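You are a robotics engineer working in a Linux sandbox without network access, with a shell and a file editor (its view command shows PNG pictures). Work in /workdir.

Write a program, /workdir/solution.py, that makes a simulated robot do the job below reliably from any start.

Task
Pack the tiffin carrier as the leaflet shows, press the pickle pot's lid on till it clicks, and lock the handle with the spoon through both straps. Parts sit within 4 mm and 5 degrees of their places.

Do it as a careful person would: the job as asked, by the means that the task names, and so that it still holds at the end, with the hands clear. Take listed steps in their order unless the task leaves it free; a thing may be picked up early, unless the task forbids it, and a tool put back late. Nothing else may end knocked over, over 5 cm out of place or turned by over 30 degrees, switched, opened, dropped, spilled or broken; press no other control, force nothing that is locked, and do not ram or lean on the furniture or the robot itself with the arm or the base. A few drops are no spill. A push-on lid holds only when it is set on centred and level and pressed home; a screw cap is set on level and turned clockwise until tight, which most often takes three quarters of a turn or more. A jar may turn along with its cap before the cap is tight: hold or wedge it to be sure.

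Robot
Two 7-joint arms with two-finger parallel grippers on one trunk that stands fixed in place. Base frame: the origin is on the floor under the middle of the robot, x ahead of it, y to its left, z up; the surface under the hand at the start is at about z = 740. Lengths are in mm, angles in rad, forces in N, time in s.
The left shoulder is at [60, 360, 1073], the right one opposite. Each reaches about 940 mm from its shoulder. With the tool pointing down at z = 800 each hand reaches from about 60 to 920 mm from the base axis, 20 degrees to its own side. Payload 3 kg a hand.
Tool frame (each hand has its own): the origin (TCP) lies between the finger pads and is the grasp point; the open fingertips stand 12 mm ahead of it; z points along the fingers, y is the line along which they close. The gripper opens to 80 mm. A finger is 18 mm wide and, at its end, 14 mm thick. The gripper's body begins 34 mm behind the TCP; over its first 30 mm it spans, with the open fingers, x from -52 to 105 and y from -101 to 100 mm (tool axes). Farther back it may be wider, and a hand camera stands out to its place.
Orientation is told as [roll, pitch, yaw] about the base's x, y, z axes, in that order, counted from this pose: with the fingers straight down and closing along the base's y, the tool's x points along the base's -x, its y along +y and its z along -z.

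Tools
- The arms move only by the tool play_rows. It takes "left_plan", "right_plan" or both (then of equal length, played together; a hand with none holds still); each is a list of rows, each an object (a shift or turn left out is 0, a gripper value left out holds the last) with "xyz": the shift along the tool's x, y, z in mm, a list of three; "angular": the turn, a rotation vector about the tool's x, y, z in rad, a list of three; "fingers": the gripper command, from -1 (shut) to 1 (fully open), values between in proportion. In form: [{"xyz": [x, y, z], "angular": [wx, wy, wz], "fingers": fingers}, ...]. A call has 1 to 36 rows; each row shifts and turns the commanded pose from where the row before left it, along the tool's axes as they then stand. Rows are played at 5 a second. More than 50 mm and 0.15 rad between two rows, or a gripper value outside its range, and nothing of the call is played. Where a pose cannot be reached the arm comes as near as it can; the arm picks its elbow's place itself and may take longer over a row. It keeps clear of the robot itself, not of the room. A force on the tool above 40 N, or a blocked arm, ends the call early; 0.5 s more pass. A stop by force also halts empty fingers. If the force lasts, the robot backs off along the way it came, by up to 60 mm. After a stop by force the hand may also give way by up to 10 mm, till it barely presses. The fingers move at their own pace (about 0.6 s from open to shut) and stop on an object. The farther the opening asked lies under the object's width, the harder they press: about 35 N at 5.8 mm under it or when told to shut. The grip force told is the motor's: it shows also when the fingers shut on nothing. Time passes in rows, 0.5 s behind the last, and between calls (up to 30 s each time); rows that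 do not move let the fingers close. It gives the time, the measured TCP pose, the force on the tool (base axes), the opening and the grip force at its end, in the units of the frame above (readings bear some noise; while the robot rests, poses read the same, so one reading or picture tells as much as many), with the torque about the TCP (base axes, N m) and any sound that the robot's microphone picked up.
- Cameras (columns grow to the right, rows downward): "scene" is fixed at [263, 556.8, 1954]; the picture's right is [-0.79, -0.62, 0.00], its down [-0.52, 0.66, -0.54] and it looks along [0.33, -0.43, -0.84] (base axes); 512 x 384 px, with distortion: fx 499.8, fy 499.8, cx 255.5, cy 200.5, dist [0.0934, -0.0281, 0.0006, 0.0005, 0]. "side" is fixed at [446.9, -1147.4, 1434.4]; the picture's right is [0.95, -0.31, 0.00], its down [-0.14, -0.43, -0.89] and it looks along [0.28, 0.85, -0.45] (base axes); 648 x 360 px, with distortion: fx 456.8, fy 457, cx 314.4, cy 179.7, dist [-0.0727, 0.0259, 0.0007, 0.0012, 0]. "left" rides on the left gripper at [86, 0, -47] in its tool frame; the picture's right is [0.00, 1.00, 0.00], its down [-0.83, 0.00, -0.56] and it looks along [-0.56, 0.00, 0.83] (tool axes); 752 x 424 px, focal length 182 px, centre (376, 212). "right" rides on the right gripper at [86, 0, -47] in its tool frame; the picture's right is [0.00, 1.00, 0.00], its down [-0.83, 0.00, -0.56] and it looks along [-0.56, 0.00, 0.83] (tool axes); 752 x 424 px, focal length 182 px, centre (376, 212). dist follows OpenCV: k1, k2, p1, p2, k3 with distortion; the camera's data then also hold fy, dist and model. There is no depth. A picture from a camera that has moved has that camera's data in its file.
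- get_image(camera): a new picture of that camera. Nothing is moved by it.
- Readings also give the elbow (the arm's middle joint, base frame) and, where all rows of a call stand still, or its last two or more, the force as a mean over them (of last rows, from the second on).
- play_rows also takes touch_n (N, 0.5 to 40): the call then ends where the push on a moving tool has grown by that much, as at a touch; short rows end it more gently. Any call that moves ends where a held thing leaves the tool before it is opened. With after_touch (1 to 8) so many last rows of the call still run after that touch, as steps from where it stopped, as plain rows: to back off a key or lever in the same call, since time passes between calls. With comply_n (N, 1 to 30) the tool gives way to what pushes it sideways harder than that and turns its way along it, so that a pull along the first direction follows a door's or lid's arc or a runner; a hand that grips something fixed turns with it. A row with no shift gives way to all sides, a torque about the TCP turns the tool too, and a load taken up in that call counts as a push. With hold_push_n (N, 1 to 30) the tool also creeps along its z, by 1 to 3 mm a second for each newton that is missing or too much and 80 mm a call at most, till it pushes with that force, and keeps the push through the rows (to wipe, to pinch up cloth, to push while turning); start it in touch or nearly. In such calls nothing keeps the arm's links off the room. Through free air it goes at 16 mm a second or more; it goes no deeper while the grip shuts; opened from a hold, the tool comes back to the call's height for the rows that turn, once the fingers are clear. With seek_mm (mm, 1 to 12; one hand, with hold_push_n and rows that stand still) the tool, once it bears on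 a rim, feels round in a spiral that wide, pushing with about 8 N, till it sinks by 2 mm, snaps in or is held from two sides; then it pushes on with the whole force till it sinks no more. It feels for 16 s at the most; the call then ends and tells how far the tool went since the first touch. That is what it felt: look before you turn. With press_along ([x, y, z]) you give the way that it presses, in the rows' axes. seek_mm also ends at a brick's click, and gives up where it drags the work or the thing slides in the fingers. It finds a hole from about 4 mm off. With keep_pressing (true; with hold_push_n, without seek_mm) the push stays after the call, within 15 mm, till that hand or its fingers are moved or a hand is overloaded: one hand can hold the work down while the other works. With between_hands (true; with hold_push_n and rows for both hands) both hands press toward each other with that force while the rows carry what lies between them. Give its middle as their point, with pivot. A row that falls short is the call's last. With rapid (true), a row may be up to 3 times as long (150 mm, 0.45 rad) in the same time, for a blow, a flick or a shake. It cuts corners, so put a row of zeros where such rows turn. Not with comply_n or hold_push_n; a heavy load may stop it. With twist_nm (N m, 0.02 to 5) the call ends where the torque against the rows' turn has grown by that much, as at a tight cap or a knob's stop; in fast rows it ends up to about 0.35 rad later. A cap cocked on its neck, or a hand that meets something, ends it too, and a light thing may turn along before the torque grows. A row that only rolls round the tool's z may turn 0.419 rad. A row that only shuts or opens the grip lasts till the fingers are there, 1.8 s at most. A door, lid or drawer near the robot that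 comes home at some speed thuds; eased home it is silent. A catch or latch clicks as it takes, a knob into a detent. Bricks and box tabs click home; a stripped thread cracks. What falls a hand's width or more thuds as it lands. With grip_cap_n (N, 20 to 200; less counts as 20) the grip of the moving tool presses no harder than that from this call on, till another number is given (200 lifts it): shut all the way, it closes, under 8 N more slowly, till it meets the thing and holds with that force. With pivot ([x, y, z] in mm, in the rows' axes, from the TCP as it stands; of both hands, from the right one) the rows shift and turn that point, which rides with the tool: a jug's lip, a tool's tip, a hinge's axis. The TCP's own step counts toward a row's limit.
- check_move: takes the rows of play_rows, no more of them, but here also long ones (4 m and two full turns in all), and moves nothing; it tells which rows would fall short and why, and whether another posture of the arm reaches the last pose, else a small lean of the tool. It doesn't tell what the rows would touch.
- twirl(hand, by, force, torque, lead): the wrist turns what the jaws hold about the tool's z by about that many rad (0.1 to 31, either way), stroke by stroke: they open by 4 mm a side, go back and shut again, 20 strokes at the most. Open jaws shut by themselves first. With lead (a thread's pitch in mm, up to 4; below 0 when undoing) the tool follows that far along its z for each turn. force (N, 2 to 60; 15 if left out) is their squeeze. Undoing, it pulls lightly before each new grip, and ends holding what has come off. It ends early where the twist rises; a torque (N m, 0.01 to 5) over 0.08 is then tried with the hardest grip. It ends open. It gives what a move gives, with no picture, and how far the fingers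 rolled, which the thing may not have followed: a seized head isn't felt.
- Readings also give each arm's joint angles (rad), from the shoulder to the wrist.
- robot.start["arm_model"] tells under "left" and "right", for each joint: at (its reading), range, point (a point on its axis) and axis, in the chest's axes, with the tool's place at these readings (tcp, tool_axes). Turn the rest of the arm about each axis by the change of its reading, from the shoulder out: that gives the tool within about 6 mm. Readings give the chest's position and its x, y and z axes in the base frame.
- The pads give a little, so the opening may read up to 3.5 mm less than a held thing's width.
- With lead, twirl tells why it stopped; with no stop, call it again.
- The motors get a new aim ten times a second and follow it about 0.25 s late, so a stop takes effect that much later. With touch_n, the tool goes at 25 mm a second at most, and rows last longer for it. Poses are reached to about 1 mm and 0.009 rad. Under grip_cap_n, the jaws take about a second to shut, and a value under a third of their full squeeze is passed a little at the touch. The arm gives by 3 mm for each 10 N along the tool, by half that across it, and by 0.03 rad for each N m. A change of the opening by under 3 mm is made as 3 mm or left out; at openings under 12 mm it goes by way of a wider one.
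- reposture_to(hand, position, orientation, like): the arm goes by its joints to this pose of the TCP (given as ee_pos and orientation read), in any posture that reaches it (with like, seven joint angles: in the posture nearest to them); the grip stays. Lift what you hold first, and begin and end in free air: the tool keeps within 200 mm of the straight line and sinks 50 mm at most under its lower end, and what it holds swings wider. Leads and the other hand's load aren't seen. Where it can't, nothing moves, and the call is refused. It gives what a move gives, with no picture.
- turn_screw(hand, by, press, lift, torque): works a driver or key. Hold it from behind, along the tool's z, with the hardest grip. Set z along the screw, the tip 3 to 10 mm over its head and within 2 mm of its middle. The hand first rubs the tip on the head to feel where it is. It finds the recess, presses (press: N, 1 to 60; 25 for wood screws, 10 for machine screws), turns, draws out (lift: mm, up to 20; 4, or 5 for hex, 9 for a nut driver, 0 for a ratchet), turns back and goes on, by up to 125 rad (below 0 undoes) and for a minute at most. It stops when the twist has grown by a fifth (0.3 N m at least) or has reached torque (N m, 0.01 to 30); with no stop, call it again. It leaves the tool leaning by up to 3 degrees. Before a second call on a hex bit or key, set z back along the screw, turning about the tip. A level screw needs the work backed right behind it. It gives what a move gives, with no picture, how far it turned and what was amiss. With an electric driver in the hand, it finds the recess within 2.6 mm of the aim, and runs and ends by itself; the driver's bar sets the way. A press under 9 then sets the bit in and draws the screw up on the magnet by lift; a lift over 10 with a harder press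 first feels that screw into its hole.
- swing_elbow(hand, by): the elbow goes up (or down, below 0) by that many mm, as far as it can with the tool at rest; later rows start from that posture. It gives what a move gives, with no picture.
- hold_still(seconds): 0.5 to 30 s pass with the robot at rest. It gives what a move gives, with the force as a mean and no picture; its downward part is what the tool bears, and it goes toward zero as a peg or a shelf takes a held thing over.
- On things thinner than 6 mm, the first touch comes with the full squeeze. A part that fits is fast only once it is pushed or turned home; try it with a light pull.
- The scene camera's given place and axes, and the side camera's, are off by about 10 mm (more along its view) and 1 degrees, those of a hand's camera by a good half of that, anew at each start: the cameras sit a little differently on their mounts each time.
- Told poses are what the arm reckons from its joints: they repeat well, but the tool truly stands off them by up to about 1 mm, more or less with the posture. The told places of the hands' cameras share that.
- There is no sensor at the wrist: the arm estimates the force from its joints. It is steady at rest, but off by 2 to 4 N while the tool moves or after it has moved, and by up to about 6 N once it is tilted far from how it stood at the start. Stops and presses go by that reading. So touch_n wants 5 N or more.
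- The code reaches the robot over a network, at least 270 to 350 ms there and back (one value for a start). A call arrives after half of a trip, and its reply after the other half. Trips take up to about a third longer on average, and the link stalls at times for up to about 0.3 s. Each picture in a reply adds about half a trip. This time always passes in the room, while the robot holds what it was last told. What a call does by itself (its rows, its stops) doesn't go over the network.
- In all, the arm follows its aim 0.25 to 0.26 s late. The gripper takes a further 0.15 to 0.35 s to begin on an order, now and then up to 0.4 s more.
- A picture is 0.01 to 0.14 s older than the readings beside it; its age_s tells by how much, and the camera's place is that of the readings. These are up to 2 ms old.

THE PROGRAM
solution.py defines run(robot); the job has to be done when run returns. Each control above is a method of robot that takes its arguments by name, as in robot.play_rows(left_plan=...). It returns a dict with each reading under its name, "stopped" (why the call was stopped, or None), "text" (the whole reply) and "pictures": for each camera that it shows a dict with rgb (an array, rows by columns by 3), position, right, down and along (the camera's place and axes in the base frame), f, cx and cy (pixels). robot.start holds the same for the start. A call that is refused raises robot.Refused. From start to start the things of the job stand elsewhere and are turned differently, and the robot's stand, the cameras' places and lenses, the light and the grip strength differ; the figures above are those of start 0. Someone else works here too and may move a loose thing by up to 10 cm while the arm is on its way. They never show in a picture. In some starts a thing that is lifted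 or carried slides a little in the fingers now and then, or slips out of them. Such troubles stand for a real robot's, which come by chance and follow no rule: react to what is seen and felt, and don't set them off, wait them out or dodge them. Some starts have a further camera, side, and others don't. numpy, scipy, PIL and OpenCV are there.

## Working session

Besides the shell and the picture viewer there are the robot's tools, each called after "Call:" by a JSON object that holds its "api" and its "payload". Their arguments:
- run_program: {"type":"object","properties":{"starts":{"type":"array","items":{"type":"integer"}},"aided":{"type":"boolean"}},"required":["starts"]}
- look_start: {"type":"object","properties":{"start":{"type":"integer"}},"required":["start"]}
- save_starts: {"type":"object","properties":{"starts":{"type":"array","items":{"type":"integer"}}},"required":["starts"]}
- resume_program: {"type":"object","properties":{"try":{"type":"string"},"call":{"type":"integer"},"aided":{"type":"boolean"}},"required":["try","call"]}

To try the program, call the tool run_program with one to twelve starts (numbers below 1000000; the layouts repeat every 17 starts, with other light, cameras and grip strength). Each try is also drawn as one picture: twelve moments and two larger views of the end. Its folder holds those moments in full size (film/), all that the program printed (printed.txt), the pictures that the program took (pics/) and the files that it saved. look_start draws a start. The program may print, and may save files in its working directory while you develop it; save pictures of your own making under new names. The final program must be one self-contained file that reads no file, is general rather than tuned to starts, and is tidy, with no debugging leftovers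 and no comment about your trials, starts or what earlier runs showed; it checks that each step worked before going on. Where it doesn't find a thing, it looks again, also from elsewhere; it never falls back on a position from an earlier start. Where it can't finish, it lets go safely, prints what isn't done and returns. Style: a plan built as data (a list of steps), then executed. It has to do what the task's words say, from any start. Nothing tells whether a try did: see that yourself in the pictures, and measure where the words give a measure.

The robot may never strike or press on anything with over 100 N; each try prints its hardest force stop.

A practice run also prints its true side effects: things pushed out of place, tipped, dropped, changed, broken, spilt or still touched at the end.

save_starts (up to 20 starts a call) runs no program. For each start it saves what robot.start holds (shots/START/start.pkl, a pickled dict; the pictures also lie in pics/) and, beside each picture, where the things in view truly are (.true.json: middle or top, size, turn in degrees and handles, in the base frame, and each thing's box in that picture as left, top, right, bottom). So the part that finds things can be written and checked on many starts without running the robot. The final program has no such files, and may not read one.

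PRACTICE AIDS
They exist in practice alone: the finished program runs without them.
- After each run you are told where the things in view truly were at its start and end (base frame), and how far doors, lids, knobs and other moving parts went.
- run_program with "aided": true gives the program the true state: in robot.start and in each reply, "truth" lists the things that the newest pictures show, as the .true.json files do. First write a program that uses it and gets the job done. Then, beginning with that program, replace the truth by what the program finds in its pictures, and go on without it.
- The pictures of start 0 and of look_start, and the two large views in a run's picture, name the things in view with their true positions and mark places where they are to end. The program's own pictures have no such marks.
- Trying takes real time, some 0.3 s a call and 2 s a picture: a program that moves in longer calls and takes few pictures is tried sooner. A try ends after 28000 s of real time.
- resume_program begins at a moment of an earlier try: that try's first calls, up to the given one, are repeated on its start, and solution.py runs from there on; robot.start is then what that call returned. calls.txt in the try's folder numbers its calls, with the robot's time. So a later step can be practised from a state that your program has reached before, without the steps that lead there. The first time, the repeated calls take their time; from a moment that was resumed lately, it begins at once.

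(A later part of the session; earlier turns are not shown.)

```bash
cd /workdir && ls && ls src dev runs && wc -l src/*.py && cat src/00_head.py src/10_geometry.py src/20_vision.py
```

```text
dev
pics
runs
shots
solution.py
src
start0
view
dev:
ba.py
base.py
build.py
cal006.pkl
chk.py
crop.py
fing.py
fing2.py
fing3.py
lay.py
lib.py
m1.py
m2.py
m3.py
meas.py
mont.py
plan_test.py
x1.py
x_common.py

runs:
002_start0
003_start0
004_start7
005_start7
006_start0
006_start3
006_start6
006_start7
007_start7
008_start7

src:
00_head.py
10_geometry.py
20_vision.py
25_calibration.py
30_arm.py
40_parts.py
50_planning.py
   16 src/00_head.py
   87 src/10_geometry.py
  232 src/20_vision.py
  100 src/25_calibration.py
  143 src/30_arm.py
  200 src/40_parts.py
  221 src/50_planning.py
  999 total
"""Pack a tiffin carrier with two arms.

The job is a list of steps (PLAN, at the end of the file).  Every step looks
for its part, takes it, measures how it lies in the fingers, sets it in its
place and looks at the result.  Lengths are in mm and angles in rad; a pose is
a 4 x 4 matrix in the robot's base frame.
"""
import copy
import itertools
from dataclasses import dataclass, field

import cv2
import numpy as np
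from scipy.optimize import least_squares
from scipy.spatial.transform import Rotation

# ---------------------------------------------------------------- geometry

X, Y, Z = np.eye(3)
TOOL_DOWN = np.diag([-1.0, 1.0, -1.0])


def rad(degrees):
    return np.radians(degrees)


def wrap(angle, period=2 * np.pi):
    return (angle + period / 2) % period - period / 2


def norm(v):
    return np.linalg.norm(v, axis=-1)


def unit(v):
    return v / np.maximum(norm(v), 1e-9)[..., None]


def heading(angle):
    """The level unit vector (or vectors) at this angle from the base's x."""
    angle = np.asarray(angle, float)
    return np.stack([np.cos(angle), np.sin(angle), np.zeros_like(angle)], -1)


def rotation(vector):
    return cv2.Rodrigues(np.asarray(vector, float))[0]


def rotation_vector(matrix):
    return Rotation.from_matrix(matrix[:3, :3]).as_rotvec()


def pose(position=(0, 0, 0), axes=np.eye(3)):
    result = np.eye(4)
    result[:3, :3] = axes
    result[:3, 3] = position
    return result


def upright(position, yaw=0.0):
    return pose(position, rotation(yaw * Z))


def tool_pose(position, yaw=0.0, lean=0.0):
    """Fingers down, camera facing along yaw; lean > 0 points the fingers that way too."""
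    return pose(position, rotation(yaw * Z) @ rotation(-lean * Y) @ TOOL_DOWN)


def inverse(a):
    return pose(-a[:3, :3].T @ a[:3, 3], a[:3, :3].T)


def carry(a, points):
    return np.asarray(points, float) @ a[:3, :3].T + a[:3, 3]


def shifted(a, offset):
    return pose(a[:3, 3] + offset, a[:3, :3])


def nudged(a, step):
    """Pose a after a small shift and turn (six numbers) in its own axes."""
    return a @ pose(step[:3], rotation(step[3:6]))


def yaw_of(a):
    return np.arctan2(a[1, 0], a[0, 0])


def tilt_of(a):
    return np.arccos(np.clip(a[2, 2], -1, 1))


def gap(a, b):
    """Distance and angle between two poses."""
    return norm(a[:3, 3] - b[:3, 3]), norm(rotation_vector(inverse(a) @ b))


def between(a, b, share):
    turn = rotation_vector(inverse(a) @ b)
    return pose(a[:3, 3] + share * (b[:3, 3] - a[:3, 3]), a[:3, :3] @ rotation(share * turn))


# ---------------------------------------------------------------- pictures

CAMERA_DIP = np.arctan2(0.5624, 0.8269)
NOMINAL_MOUNT = pose((86, 0, -47), np.array([
    [0, -np.cos(CAMERA_DIP), -np.sin(CAMERA_DIP)],
    [1, 0, 0],
    [0, -np.sin(CAMERA_DIP), np.cos(CAMERA_DIP)]]))


def sample(image, uv):
    """Interpolated values of an image at an array of pixel positions (n x m x 2)."""
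    uv = np.nan_to_num(uv).astype(np.float32)
    return cv2.remap(image, uv[..., 0], uv[..., 1], cv2.INTER_CUBIC, borderMode=cv2.BORDER_REPLICATE)


class View:
    """A hand camera's picture, with the pose of the tool and of the camera."""

    def __init__(self, picture, mount=NOMINAL_MOUNT, opening=80.0):
        axes = np.column_stack([picture["right"], picture["down"], picture["along"]])
        told = pose(picture["position"], Rotation.from_matrix(axes).as_matrix())
        self.tool = told @ inverse(NOMINAL_MOUNT)
        self.camera = self.tool @ mount
        self.opening = opening
        self.rgb = np.ascontiguousarray(picture["rgb"])
        self.focal = float(picture["f"])
        self.centre = np.array([picture["cx"], picture["cy"]], float) - 0.5
        self.layers = {}

    @property
    def eye(self):
        return self.camera[:3, 3]

    def from_tool(self):
        """The same view in the tool's frame, for things that ride in the hand."""
        other = copy.copy(self)
        other.tool, other.camera = np.eye(4), inverse(self.tool) @ self.camera
        return other

    def layer(self, name):
        """The picture as grey, as colour, or as the strength of white, red or blue."""
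        if name not in self.layers:
            rgb = self.rgb.astype(np.float32)
            red, green, blue = cv2.split(rgb)
            self.layers[name] = {"grey": lambda: (red + green + blue) / 3,
                                 "colour": lambda: rgb,
                                 "white": lambda: rgb.min(2),
                                 "red": lambda: red - (green + blue) / 2,
                                 "blue": lambda: blue - (red + green) / 2}[name]()
        return self.layers[name]

    def project(self, points):
        local = carry(inverse(self.camera), points)
        depth = np.where(local[..., 2:] > 5, local[..., 2:], np.nan)
        return local[..., :2] / depth * self.focal + self.centre

    def rays(self, uv):
        """Directions, in the camera's axes, of pixel positions."""
        flat = (np.asarray(uv, float) - self.centre) / self.focal
        return np.concatenate([flat, np.ones_like(flat[..., :1])], -1)

    def inside(self, uv, margin=3):
        height, width = self.rgb.shape[:2]
        return ((uv[..., 0] > margin) & (uv[..., 0] < width - 1 - margin)
                & (uv[..., 1] > margin) & (uv[..., 1] < height - 1 - margin))

    def cover(self, solids=()):
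        """Mask of what the own hand and these convex solids (clouds of points) hide."""
        mask = np.zeros(self.rgb.shape[:2], np.uint8)
        for solid in [carry(self.tool, part) for part in hand_in_picture(self.opening)] + list(solids):
            uv = self.project(solid)
            uv = uv[np.isfinite(uv).all(1)]
            if len(uv) > 2:
                corners = cv2.convexHull(np.clip(uv, -3000, 3000).round().astype(np.int32))
                cv2.fillConvexPoly(mask, corners, 1)
        return cv2.dilate(mask, np.ones((5, 5), np.uint8))


def box_corners(xs, ys, zs):
    return np.array(list(itertools.product(xs, ys, zs)), float)


def drum(radius, low, high):
    """Points that span an upright cylinder."""
    ring = radius * heading(np.linspace(0, 2 * np.pi, 24, endpoint=False))
    return np.vstack([ring + low * Z, ring + high * Z])


def hand_in_picture(opening):
    """The convex parts of the hand that its own camera sees, in the tool's frame."""
    half = opening / 2
    parts = [box_corners((-22, 22), (-103, 103), (-60, -34))]
    for side in (-1, 1):
        pad = box_corners((-9.5, 9.5), (half - 1, half + 15), (-6, 11))
        shank = np.vstack([box_corners((-11, 11), (half + 8, half + 17), (-5,)),
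                           box_corners((-11, 11), (half + 12, half + 28), (-21, -36))])
        parts += [pad * (1, side, 1), shank * (1, side, 1)]
    return parts


@dataclass
class Edges:
    """Points on a thing's edges, in its own frame.

    along and outward are directions at each point.  contrast is +1 where the
    inner side is the brighter in the named layer, -1 where it is the darker and
    0 where either may be.
    """
    points: np.ndarray
    along: np.ndarray
    outward: np.ndarray
    contrast: int = 0
    layer: str = "colour"
    weight: float = 1.0

    def only(self, chosen):
        return Edges(self.points[chosen], self.along[chosen], self.outward[chosen],
                     self.contrast, self.layer, self.weight)

    def at(self, place):
        axes = place[:3, :3].T
        return Edges(carry(place, self.points), self.along @ axes, self.outward @ axes,
                     self.contrast, self.layer, self.weight)


def line(start, end, outward, spacing=2.0, count=None, **look):
    start, end = np.asarray(start, float), np.asarray(end, float)
    count = count or max(2, round(norm(end - start) / spacing) + 1)
    points = np.linspace(start, end, count)
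    return Edges(points, np.tile(unit(end - start), (count, 1)),
                 np.tile(np.asarray(outward, float), (count, 1)), **look)


def circle(radius, height, count=90, **look):
    angles = np.linspace(0, 2 * np.pi, count, endpoint=False)
    return Edges(radius * heading(angles) + height * Z, heading(angles + np.pi / 2), heading(angles), **look)


def edge_profiles(view, edges, reach, cover=None):
    """Strength of the picture's edges across the model's edges (given in the base frame).

    Returns the indices of the points in sight, their pixels and normals, the
    offsets searched and the strength at each of them.
    """
    uv = view.project(edges.points)
    tangent = unit(view.project(edges.points + 0.3 * edges.along) - uv)
    normal = tangent[:, ::-1] * (1, -1)
    normal *= np.sign(np.sum(normal * (view.project(edges.points + 0.3 * edges.outward) - uv), 1))[:, None]
    seen = np.flatnonzero(view.inside(uv) & np.isfinite(normal).all(1))
    if cover is not None:
        pixel = uv[seen].round().astype(int)
        seen = seen[cover[pixel[:, 1], pixel[:, 0]] == 0]
    uv, tangent, normal = uv[seen], tangent[seen], normal[seen]
    offsets = np.arange(-reach - 1, reach + 1.01, 0.5)
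    if not len(seen):
        return seen, uv, normal, offsets[1:-1], np.zeros((0, len(offsets) - 2))
    track = uv[:, None] + offsets[None, :, None] * normal[:, None]
    image = view.layer(edges.layer)
    profile = sum(sample(image, track + k * tangent[:, None]) for k in (-1, 0, 1)) / 3
    slope = profile[:, :-2] - profile[:, 2:]
    if slope.ndim == 3:
        strength = norm(slope) / np.sqrt(3)
    else:
        strength = slope * edges.contrast if edges.contrast else np.abs(slope)
    return seen, uv, normal, offsets[1:-1], strength


def find_edges(view, edges, reach, cover=None, faint=2.5):
    """For each model point in sight, the picture's edge near it.

    Returns indices, the edge's pixels, the normals there and a trust from 0 to 1.
    """
    seen, uv, normal, offsets, strength = edge_profiles(view, edges, reach, cover)
    middle = strength[:, 1:-1]
    peak = (middle >= strength[:, :-2]) & (middle > strength[:, 2:]) & (middle > faint)
    merit = np.sqrt(np.where(peak, middle, 0)) * np.exp(-0.5 * (offsets[1:-1] / reach) ** 2)
    rows, best = np.arange(len(seen)), merit.argmax(1) + 1
    before, top, after = (strength[rows, best + k] for k in (-1, 0, 1))
    shift = offsets[best] + 0.25 * (before - after) / np.minimum(before - 2 * top + after, -1e-6)
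    found = peak[rows, best - 1]
    trust = np.where(found, top / (np.abs(top) + 8), 0)
    return seen, uv + np.where(found, shift, 0)[:, None] * normal, normal, trust


@dataclass
class Fit:
    """A fitted pose, the share of the model's visible edges that the pictures confirm, and their number."""
    place: np.ndarray
    share: float
    count: int


def fit_pose(outline, views, guess, play, reaches=(6, 3, 1.5, 1.5), solids=()):
    """Refine a thing's pose till its edges lie on those in the pictures.

    outline(eye) gives the thing's edges as seen from a point of its own frame.
    play is how far the pose may be off the guess: three shifts and three turns
    in the thing's axes, 0 for what is known.  solids hide what is behind them.
    """
    free = np.flatnonzero(play)
    stiffness = np.diag(1 / np.square(np.asarray(play, float)[free]))
    covers = [view.cover(solids) for view in views]
    place, misses, trusts, weights = guess, np.zeros(0), np.zeros(0), np.zeros(0)
    for reach in reaches:
        hits = []
        for number, (view, cover) in enumerate(zip(views, covers)):
            for edges in outline(carry(inverse(place), view.eye)):
                seen, uv, normal, trust = find_edges(view, edges.at(place), reach, cover)
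                hits.append((np.full(len(seen), number), edges.points[seen], view.rays(uv)[:, :2],
                             normal * view.focal, trust, np.full(len(seen), edges.weight)))
        numbers, points, aims, normals, trusts, weights = (np.concatenate(column) for column in zip(*hits))
        if len(points) < 8:
            return Fit(guess, 0.0, 0)
        for _ in range(5):
            to_camera = np.array([inverse(view.camera) @ place for view in views])[numbers]
            local = np.einsum("nij,nj->ni", to_camera[:, :3, :3], points) + to_camera[:, :3, 3]
            flat = local[:, :2] / local[:, 2:]
            misses = np.sum((flat - aims) * normals, 1)
            slope = np.column_stack([normals, -np.sum(normals * flat, 1)]) / local[:, 2:]
            slope = np.einsum("ni,nij->nj", slope, to_camera[:, :3, :3])
            slope = np.hstack([slope, np.cross(points, slope)])[:, free]
            say = weights * trusts ** 2 / (1 + (misses / (0.3 * reach)) ** 2)
            off_guess = inverse(guess) @ place
            off_guess = np.r_[off_guess[:3, 3], rotation_vector(off_guess)][free]
            step = np.zeros(6)
            step[free] = -np.linalg.solve(slope.T @ (slope * say[:, None]) + stiffness,
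                                          slope.T @ (say * misses) + stiffness @ off_guess)
            place = nudged(place, step)
    confirmed = (trusts > 0.35) & (np.abs(misses) < 0.8)
    return Fit(place, float(np.sum(weights * confirmed) / weights.sum()), int(confirmed.sum()))
```

```bash
cd /workdir && cat src/25_calibration.py src/30_arm.py src/40_parts.py
```

```text
# ---------------------------------------------------------------- hand cameras

def finger_edges(opening):
    """Edges of the fingers' bright side faces, in the tool's frame."""
    white = dict(contrast=1, layer="grey", spacing=1.0)
    result = []
    for side in (-1, 1):
        def at(x, y, z):
            return x, side * (opening / 2 + y), z
        result += [line(at(9, 9.42, -3), at(9, 9.42, 8.5), -side * Y, **white),
                   line(at(9, 14.51, -3), at(9, 14.51, 8.5), side * Y, **white),
                   line(at(9, 10.8, 10.43), at(9, 13, 10.43), Z, weight=2, **white),
                   line(at(10.5, 15.64, -7), at(10.5, 24.27, -20), side * Y, **white),
                   line(at(10.5, 25.5, -23), at(10.5, 25.5, -28), side * Y, **white),
                   line(at(10.5, 15, -30.14), at(10.5, 25, -30.14), -Z, **white)]
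    return result


def features(view):
    grey = cv2.createCLAHE(2.0, (6, 4)).apply(cv2.cvtColor(view.rgb, cv2.COLOR_RGB2GRAY))
    free = 255 - 255 * cv2.dilate(view.cover(), np.ones((45, 45), np.uint8))
    sift = cv2.SIFT_create(2500, contrastThreshold=0.02, enable_precise_upscale=True)
    marks, looks = sift.detectAndCompute(grey, free)
    if looks is None:
        return np.zeros((0, 2)), np.zeros(0), np.zeros((0, 128), np.float32)
    return (np.array([mark.pt for mark in marks]), np.array([mark.size for mark in marks]),
            np.sqrt(looks / looks.sum(1, keepdims=True)))


def matched_rays(views):
    """Pairs of rays to one spot of the room: view numbers, both rays and a weight."""
    found = [features(view) for view in views]
    pairs = []
    for i, j in itertools.combinations(range(len(views)), 2):
        (uv_i, size_i, look_i), (uv_j, size_j, look_j) = found[i], found[j]
        if norm(views[i].eye - views[j].eye) < 40 or min(len(uv_i), len(uv_j)) < 2:
            continue
        alike = look_i @ look_j.T
        rows, partner = np.arange(len(uv_i)), alike.argmax(1)
        mutual = alike.argmax(0)[partner] == rows
        second, first = np.sort(np.partition(alike, -2, axis=1)[:, -2:], axis=1).T
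        ray_i, ray_j = views[i].rays(uv_i), views[j].rays(uv_j[partner])
        off_plane = np.sum(np.cross(unit(views[j].eye - views[i].eye), unit(ray_i) @ views[i].camera[:3, :3].T)
                           * (unit(ray_j) @ views[j].camera[:3, :3].T), 1)
        good = mutual & (1 - first < 0.64 * (1 - second)) & (np.abs(off_plane) < 0.06)
        weight = 1 / np.maximum(1, np.maximum(size_i, size_j[partner]) / 3)
        pairs.append(np.column_stack([rows * 0 + i, rows * 0 + j, ray_i, ray_j, weight])[good])
    return np.vstack(pairs) if pairs else np.zeros((0, 9))


def ray_misses(views, pairs, mount):
    """By how many pixels matched rays miss each other with the camera on this mount."""
    cameras = np.array([view.tool @ mount for view in views])
    one, other = cameras[pairs[:, 0].astype(int)], cameras[pairs[:, 1].astype(int)]
    a = np.einsum("nij,nj->ni", one[:, :3, :3], pairs[:, 2:5])
    b = np.einsum("nij,nj->ni", other[:, :3, :3], pairs[:, 5:8])
    base = other[:, :3, 3] - one[:, :3, 3]
    slope_a = np.einsum("nji,nj->ni", one[:, :3, :2], np.cross(b, base))
    slope_b = np.einsum("nji,nj->ni", other[:, :3, :2], np.cross(base, a))
    miss = np.sum(np.cross(base, a) * b, 1) / np.hypot(norm(slope_a), norm(slope_b))
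    return miss * views[0].focal * pairs[:, 8]


def calibrate_mount(views):
    """Where the camera really sits on the hand, from views of the room and of the own fingers.

    Returns the mount and the matched rays; the mount is None if the views disagree.
    """
    pairs = matched_rays(views)
    if len(pairs) < 60:
        return None, pairs
    scale = np.array([1, 1, 1, 0.01, 0.01, 0.01])

    def mount(x):
        return nudged(NOMINAL_MOUNT, x * scale)

    def finger_misses(x, points, pixels, normals, weights):
        local = carry(inverse(mount(x)), points)
        uv = local[:, :2] / local[:, 2:] * views[0].focal + views[0].centre
        return weights * np.sum((uv - pixels) * normals, 1)

    x = np.zeros(6)
    for slack in (3, 1, 0.3):
        x = least_squares(lambda x: ray_misses(views, pairs, mount(x)), x, loss="cauchy", f_scale=slack).x
    for reach in (5, 3, 1.5):
        hits = []
        for view in views:
            view.camera = view.tool @ mount(x)
            for edges in finger_edges(view.opening):
                seen, uv, normal, trust = find_edges(view, edges.at(view.tool), reach, faint=12)
                hits.append((edges.points[seen], uv, normal, 0.4 * edges.weight * trust))
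        hits = [np.concatenate(column) for column in zip(*hits)]
        x = least_squares(lambda x: np.r_[ray_misses(views, pairs, mount(x)), finger_misses(x, *hits)],
                          x, loss="cauchy", f_scale=0.15 * reach).x
    for view in views:
        view.camera = view.tool @ mount(x)
    agreed = np.mean(np.abs(ray_misses(views, pairs, mount(x))) < 1) > 0.4
    return (mount(x) if agreed and norm(x[:3]) < 35 else None), pairs


# ---------------------------------------------------------------- arms

WRIST_BACK, WRIST_OFFSET, ARM_LENGTH = 207.0, 88.0, 719.0
WRIST_RANGE = (-3.648, 2.077)
FINGERTIP = 10.5


class Trouble(Exception):
    """A step did not go as it should have."""


@dataclass
class Pace:
    """The longest shift and turn of one row."""
    shift: float
    turn: float


BRISK, STEADY, SLOW, CREEP = Pace(45, 0.135), Pace(26, 0.09), Pace(6, 0.03), Pace(1.2, 0.01)


def tool_yaw(tools):
    return np.arctan2(-tools[..., 0, 1], tools[..., 1, 1])


class Arm:
    """One arm with its gripper and its camera."""

    def __init__(self, robot, name):
        self.robot, self.name = robot, name
        self.side = 1 if name == "left" else -1
        start = self.reading = robot.start
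        self.shoulder = np.add(start["chest position"],
                               np.dot(start["arm_model"][name]["point"][0], start["chest axes"]))
        self.mount = NOMINAL_MOUNT
        self.aim = self.tool
        self.sounds = ""

    # What the arm can do.

    def wrist(self, tools):
        """Where the wrist stands, as near to the shoulder as may be, for tool poses."""
        axis = tools[..., :3, 2]
        flange = tools[..., :3, 3] - WRIST_BACK * axis
        away = flange - self.shoulder
        return flange - WRIST_OFFSET * unit(away - axis * np.sum(away * axis, -1, keepdims=True))

    def spare_reach(self, tools):
        return ARM_LENGTH - norm(self.wrist(tools) - self.shoulder)

    def wrist_turn(self, tools):
        """The last joint's angle for tool poses, and how far that is from its limits."""
        axis = tools[..., :3, 2]
        outward = tools[..., :3, 3] - WRIST_BACK * axis - self.wrist(tools)
        turn = self.side * np.arctan2(-np.sum(outward * tools[..., :3, 1], -1),
                                      -np.sum(outward * tools[..., :3, 0], -1))
        middle, half = np.mean(WRIST_RANGE), np.ptp(WRIST_RANGE) / 2
        off_middle = wrap(turn - middle)
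        return middle + off_middle, half - np.abs(off_middle)

    def swing(self, start, end):
        """The turn about the vertical from one tool pose to another that the last joint allows."""
        def yaw(tool):
            away = tool[:3, 3] - self.shoulder
            return np.arctan2(away[1], away[0]) + self.side * self.wrist_turn(tool)[0]
        rough = yaw(end) - yaw(start)
        return rough + wrap(tool_yaw(end) - tool_yaw(start) - rough)

    def leg(self, start, end, pace):
        """Poses, one for each row, that lead straight from start to end, easing in and out."""
        swing = self.swing(start, end)
        if gap(start, end)[1] < 0.3 and abs(swing) > np.pi:
            swing = wrap(swing)
        unswung = pose(end[:3, 3], rotation(-swing * Z) @ end[:3, :3])
        distance, lean = gap(start, unswung)
        rows = max(distance / pace.shift, (abs(swing) + lean) / pace.turn)
        count = int(np.ceil(rows)) + 1 if rows > 1 else 1
        steps = np.ones(count)
        if count > 2:
            steps[[0, -1]] = 0.5
        poses = []
        for share in np.cumsum(steps) / steps.sum():
            at = between(start, unswung, share)
            poses.append(pose(at[:3, 3], rotation(share * swing * Z) @ at[:3, :3]))
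        return poses

    # What the arm tells.

    @property
    def tool(self):
        axes = Rotation.from_euler("xyz", self.reading[self.name + "_orientation"]).as_matrix()
        return pose(self.reading[self.name + "_ee_pos"], axes @ TOOL_DOWN)

    @property
    def opening(self):
        return self.reading[self.name + "_opening"]

    @property
    def force(self):
        return np.array(self.reading[self.name + "_wrist_force"], float)

    def look(self):
        picture = self.robot.get_image(camera=self.name)["pictures"][self.name]
        return View(picture, self.mount, self.opening)

    # What the arm does.

    def play(self, poses, opening=None, **options):
        """Go through these poses, one a row.  Returns why the arm stopped early, or None."""
        for first in range(0, len(poses), 36):
            rows = []
            for target in poses[first:first + 36]:
                step = inverse(self.aim) @ target
                rows.append({"xyz": step[:3, 3].tolist(), "angular": rotation_vector(step).tolist()})
                self.aim = target
            if opening is not None and first == 0:
                rows[0]["fingers"] = float(np.clip(opening / 40 - 1, -1, 1))
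            try:
                self.reading = self.robot.play_rows(**{self.name + "_plan": rows}, **options)
            except self.robot.Refused as refusal:
                self.aim = self.tool
                raise Trouble(f"the {self.name} arm refused a move: {refusal}") from None
            distance, angle = gap(self.aim, self.tool)
            if self.reading["stopped"] or distance > 12 or angle > 0.06:
                self.aim = self.tool
                return self.reading["stopped"] or "fell short"
        return None

    def move(self, *targets, pace=BRISK, **options):
        poses = []
        for target in targets:
            poses += self.leg(poses[-1] if poses else self.aim, target, pace)
        return self.play(poses, **options)

    def set_opening(self, opening, **options):
        self.play([self.aim], opening, **options)
        for _ in range(4):
            before = self.opening
            self.play([self.aim] * 2)
            if abs(self.opening - before) < 0.3:
                break


# ---------------------------------------------------------------- the parts
# A part's own frame has its origin under its middle and z up.  The frame's
# straps, the handle's plate and the spoon's stem lie along x.

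TIN_RADIUS, TIN_HEIGHT = 57.5, 52.0
STRAP_AT, STRAP_TOP = 60.5, 195.0
SLOT_LOW, SLOT_HIGH = 174.0, 181.5
BOWL_AT, SPOON_TIP = 78.0, -100.0
STEEL = dict(contrast=1, layer="white")


def facing(edges, eye, low=-1.0, high=1.0):
    """The part of a circle whose outward side is turned so far toward the eye."""
    toward = np.sum(edges.outward * unit((eye - edges.points) * (1, 1, 0)), 1)
    return edges.only((toward >= low) & (toward <= high))


def rod_outline(start, end, radius, eye, **look):
    start, end = np.asarray(start, float), np.asarray(end, float)
    axis = unit(end - start)
    to_eye = eye - start - axis * np.dot(eye - start, axis)
    near = min(radius / max(norm(to_eye), 1e-6), 0.99)
    across = np.cross(axis, unit(to_eye)) * np.sqrt(1 - near ** 2)
    sides = [near * unit(to_eye) + sign * across for sign in (-1, 1)]
    return [line(start + radius * side, end + radius * side, side, **look) for side in sides]


def not_behind(edges, eye, inside):
    """The points whose line of sight doesn't pass through the space that inside() tells."""
    depth = np.arange(3.0, 150.0, 3.0)[None, :, None]
    sight = edges.points[:, None] + depth * unit(eye - edges.points)[:, None]
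    return edges.only(~inside(sight).any(1))


def in_drum(radius, low, high):
    return lambda p: (norm(p[..., :2]) < radius) & (p[..., 2] > low) & (p[..., 2] < high)


def tin_outline(eye):
    return [circle(TIN_RADIUS, 50.9, **STEEL), circle(54.7, 50.5, contrast=-1, layer="white")]


def lid_outline(eye):
    dark = dict(contrast=-1, layer="white")
    rim = not_behind(circle(TIN_RADIUS, 8.3, **STEEL), eye, in_drum(15, 10, 29))
    return [rim, facing(circle(13.6, 26.8, 40, **dark), eye, high=-0.1)]


def pot_outline(eye):
    return [facing(circle(20.2, 27.8, 60, **STEEL), eye, high=-0.5),
            circle(18.3, 27.8, 60, contrast=-1, layer="white"),
            facing(circle(22.0, 0.5, 60, weight=0.5, **STEEL), eye, low=0.3)]


def pot_lid_outline(eye):
    blue = dict(contrast=1, layer="blue")
    return [facing(circle(23.8, 10.8, 72, **blue), eye, high=0.0),
            facing(circle(24.0, 0.3, 72, **blue), eye, low=0.15)]


def handle_outline(eye):
    top, edges = 3.4, []
    for sign in (-1, 1):
        edges += [line((-69, sign * 19, top), (69, sign * 19, top), sign * Y, 3, **STEEL),
                  line((sign * 71, -17, top), (sign * 71, 17, top), sign * X, **STEEL)]
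        if sign * eye[0] > 57.3:
            edges.append(line((sign * 64, -11, top), (sign * 64, 11, top), -sign * X, **STEEL))
        if sign * eye[0] < 64:
            edges.append(line((sign * 57.3, -11, top), (sign * 57.3, 11, top), sign * X, **STEEL))

    def in_grip(p):
        return (np.abs(p[..., 0]) < 46) & (np.hypot(p[..., 1], p[..., 2] - 42) < 10)

    return ([not_behind(part, eye, in_grip) for part in edges]
            + rod_outline((-39, 0, 42), (39, 0, 42), 7.8, eye, contrast=1, layer="red"))


def spoon_outline(eye):
    """The spoon's origin lies on the upper face of its stem."""
    angles = np.linspace(-2.6, 2.6, 44)
    bowl = Edges((22.1, 15, 0) * heading(angles) + (BOWL_AT, 0, 0.4),
                 unit((22.1, 15, 0) * heading(angles + np.pi / 2)), heading(angles), **STEEL)
    edges = [bowl, line((SPOON_TIP, -1, 0), (SPOON_TIP, 1, 0), -X, 1, weight=2, **STEEL)]
    for sign in (-1, 1):
        edges += [line((-88, sign * 5, 0), (53, sign * 5, 0), sign * Y, 3, **STEEL),
                  line((-99, sign * 2, 0), (-91, sign * 4.7, 0), sign * Y, 1.5, **STEEL)]
    return edges


def strap_outline(eye, sign, low):
    """Outline of one strap from this height up, and of its slot."""
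    corners = [(-11.8, low), (-11.8, 185), (-4.5, STRAP_TOP), (4.5, STRAP_TOP), (11.8, 185), (11.8, low)]
    front = 1.5 * np.sign(eye[0] - sign * STRAP_AT)
    edges = []
    for a, b in zip(corners, corners[1:]):
        a, b = np.array([sign * STRAP_AT, *a]), np.array([sign * STRAP_AT, *b])
        along = unit(b - a)
        outward = np.cross(X, along)
        face = -front if np.dot(outward, eye - a) > 0 else front
        edges.append(line(a + along + face * X, b - along + face * X, outward + face * X / 3,
                          3 if norm(b - a) > 30 else 1.5))
    return edges


def frame_outline(eye, filled=0.0, low=14.0):
    """Edges of the frame, filled with tins up to a height; the straps from low upward."""
    edges = [facing(circle(61.7, 4.3, 120, **STEEL), eye, low=0.05)]
    edges[0] = edges[0].only(np.abs(edges[0].points[:, 1]) > 14)
    for sign in (-1, 1):
        edges += strap_outline(eye, sign, low)
    return [not_behind(part, eye, in_drum(TIN_RADIUS + 0.5, 8, filled)) for part in edges]


@dataclass
class Solid:
    """A column with a rounded, oblong footprint.  slope cuts it off along a plane that rises toward its y."""
    place: np.ndarray
    half: tuple
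    rounding: float
    top: float
    slope: float = 0.0

    def at(self, place):
        return Solid(place @ self.place, self.half, self.rounding, self.top, self.slope)

    def distance(self, points):
        local = carry(inverse(self.place), points)
        beside = np.abs(local[..., :2]) - self.half
        beside = norm(np.maximum(beside, 0)) + np.minimum(beside.max(-1), 0) - self.rounding
        above = local[..., 2] - self.top
        distance = np.hypot(np.maximum(beside, 0), np.maximum(above, 0)) + np.minimum(np.maximum(beside, above), 0)
        if self.slope:
            distance = np.maximum(distance, local[..., 2] * np.cos(self.slope)
                                  - (local[..., 1] + self.half[1]) * np.sin(self.slope))
        return distance

    def underside(self):
        """Points spread over the footprint."""
        reach = np.add(self.half, self.rounding)
        grid = box_corners(*(np.linspace(-r, r, int(r / 9) + 2) for r in reach), (0,))
        over = np.maximum(np.abs(grid[:, :2]) - self.half, 0)
        grid[:, :2] -= np.sign(grid[:, :2]) * unit(over) * np.maximum(norm(over) - self.rounding, 0)[:, None]
        return carry(self.place, grid)


def column(radius, top, half=(0, 0), at=(0, 0, 0)):
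    return Solid(pose(at), half, radius, top)


@dataclass
class Hold:
    """A way to hold a part: the tool's pose in the part's frame and what speaks against it."""
    grip: np.ndarray
    cost: float = 0.0


def holds(point, yaws, leans, best_lean=0):
    return [Hold(tool_pose(point, rad(yaw), rad(lean)), 0.7 * ((lean - best_lean) / 15) ** 2)
            for yaw in yaws for lean in leans]


@dataclass
class Part:
    name: str
    outline: callable
    solids: list
    holds: list
    width: float            # between the fingers
    gape: float             # opening of the fingers round it
    turns: int              # in how many turns about z it looks the same
    seat: np.ndarray = None     # its place in the frame
    lies_at: float = 0.0        # height of its origin over the table


ROUND = 36
LEANS = (0, 12, -12, 24, -24, 36, -36)


def tin(name, seat):
    return Part(name, tin_outline, [column(TIN_RADIUS, TIN_HEIGHT)], holds((0, 56, 46), (0, 180), LEANS),
                2, 26, ROUND, pose(seat * Z))


FRAME = Part("frame", frame_outline,
             [column(62, 10)] + [column(0, STRAP_TOP, (1.5, 12), (x, 0, 0)) for x in (-STRAP_AT, STRAP_AT)],
             holds((STRAP_AT, 0, 175), (90, -90), LEANS), 3, 30, 2)
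RICE, CURRY, SALAD = tin("rice tin", 4), tin("curry tin", 50), tin("salad tin", 96)
POT = Part("pickle pot", pot_outline, [column(22, 28)], holds((0, 0, 31), (0,), LEANS),
           40, 52, ROUND, pose(99 * Z))
POT_LID = Part("pot lid", pot_lid_outline, [column(24, 11)], holds((0, 0, 12.5), (0,), LEANS),
               48, 60, ROUND, pose(118 * Z))
LID = Part("tiffin lid", lid_outline, [column(TIN_RADIUS, 12), column(14, 28)], holds((0, 0, 25), (0,), LEANS),
           27, 46, ROUND, pose(142 * Z))
HANDLE = Part("handle", handle_outline, [column(0, 4, (71, 19)), column(8, 50, (36, 9))],
              holds((0, 0, 43), (0,), LEANS), 16, 36, 2, pose(170 * Z))
SPOON = Part("spoon", spoon_outline, [column(5, 1, (95, 0)), column(15, 1, (7, 0), (BOWL_AT, 0, 0))],
             holds((BOWL_AT, 0, 0), (180,), (15, 22), 15), 30, 46, 1, pose((12, 0, 177)), 20.5)
CONTENTS = [RICE, CURRY, SALAD, POT, POT_LID, LID, HANDLE, SPOON]
```

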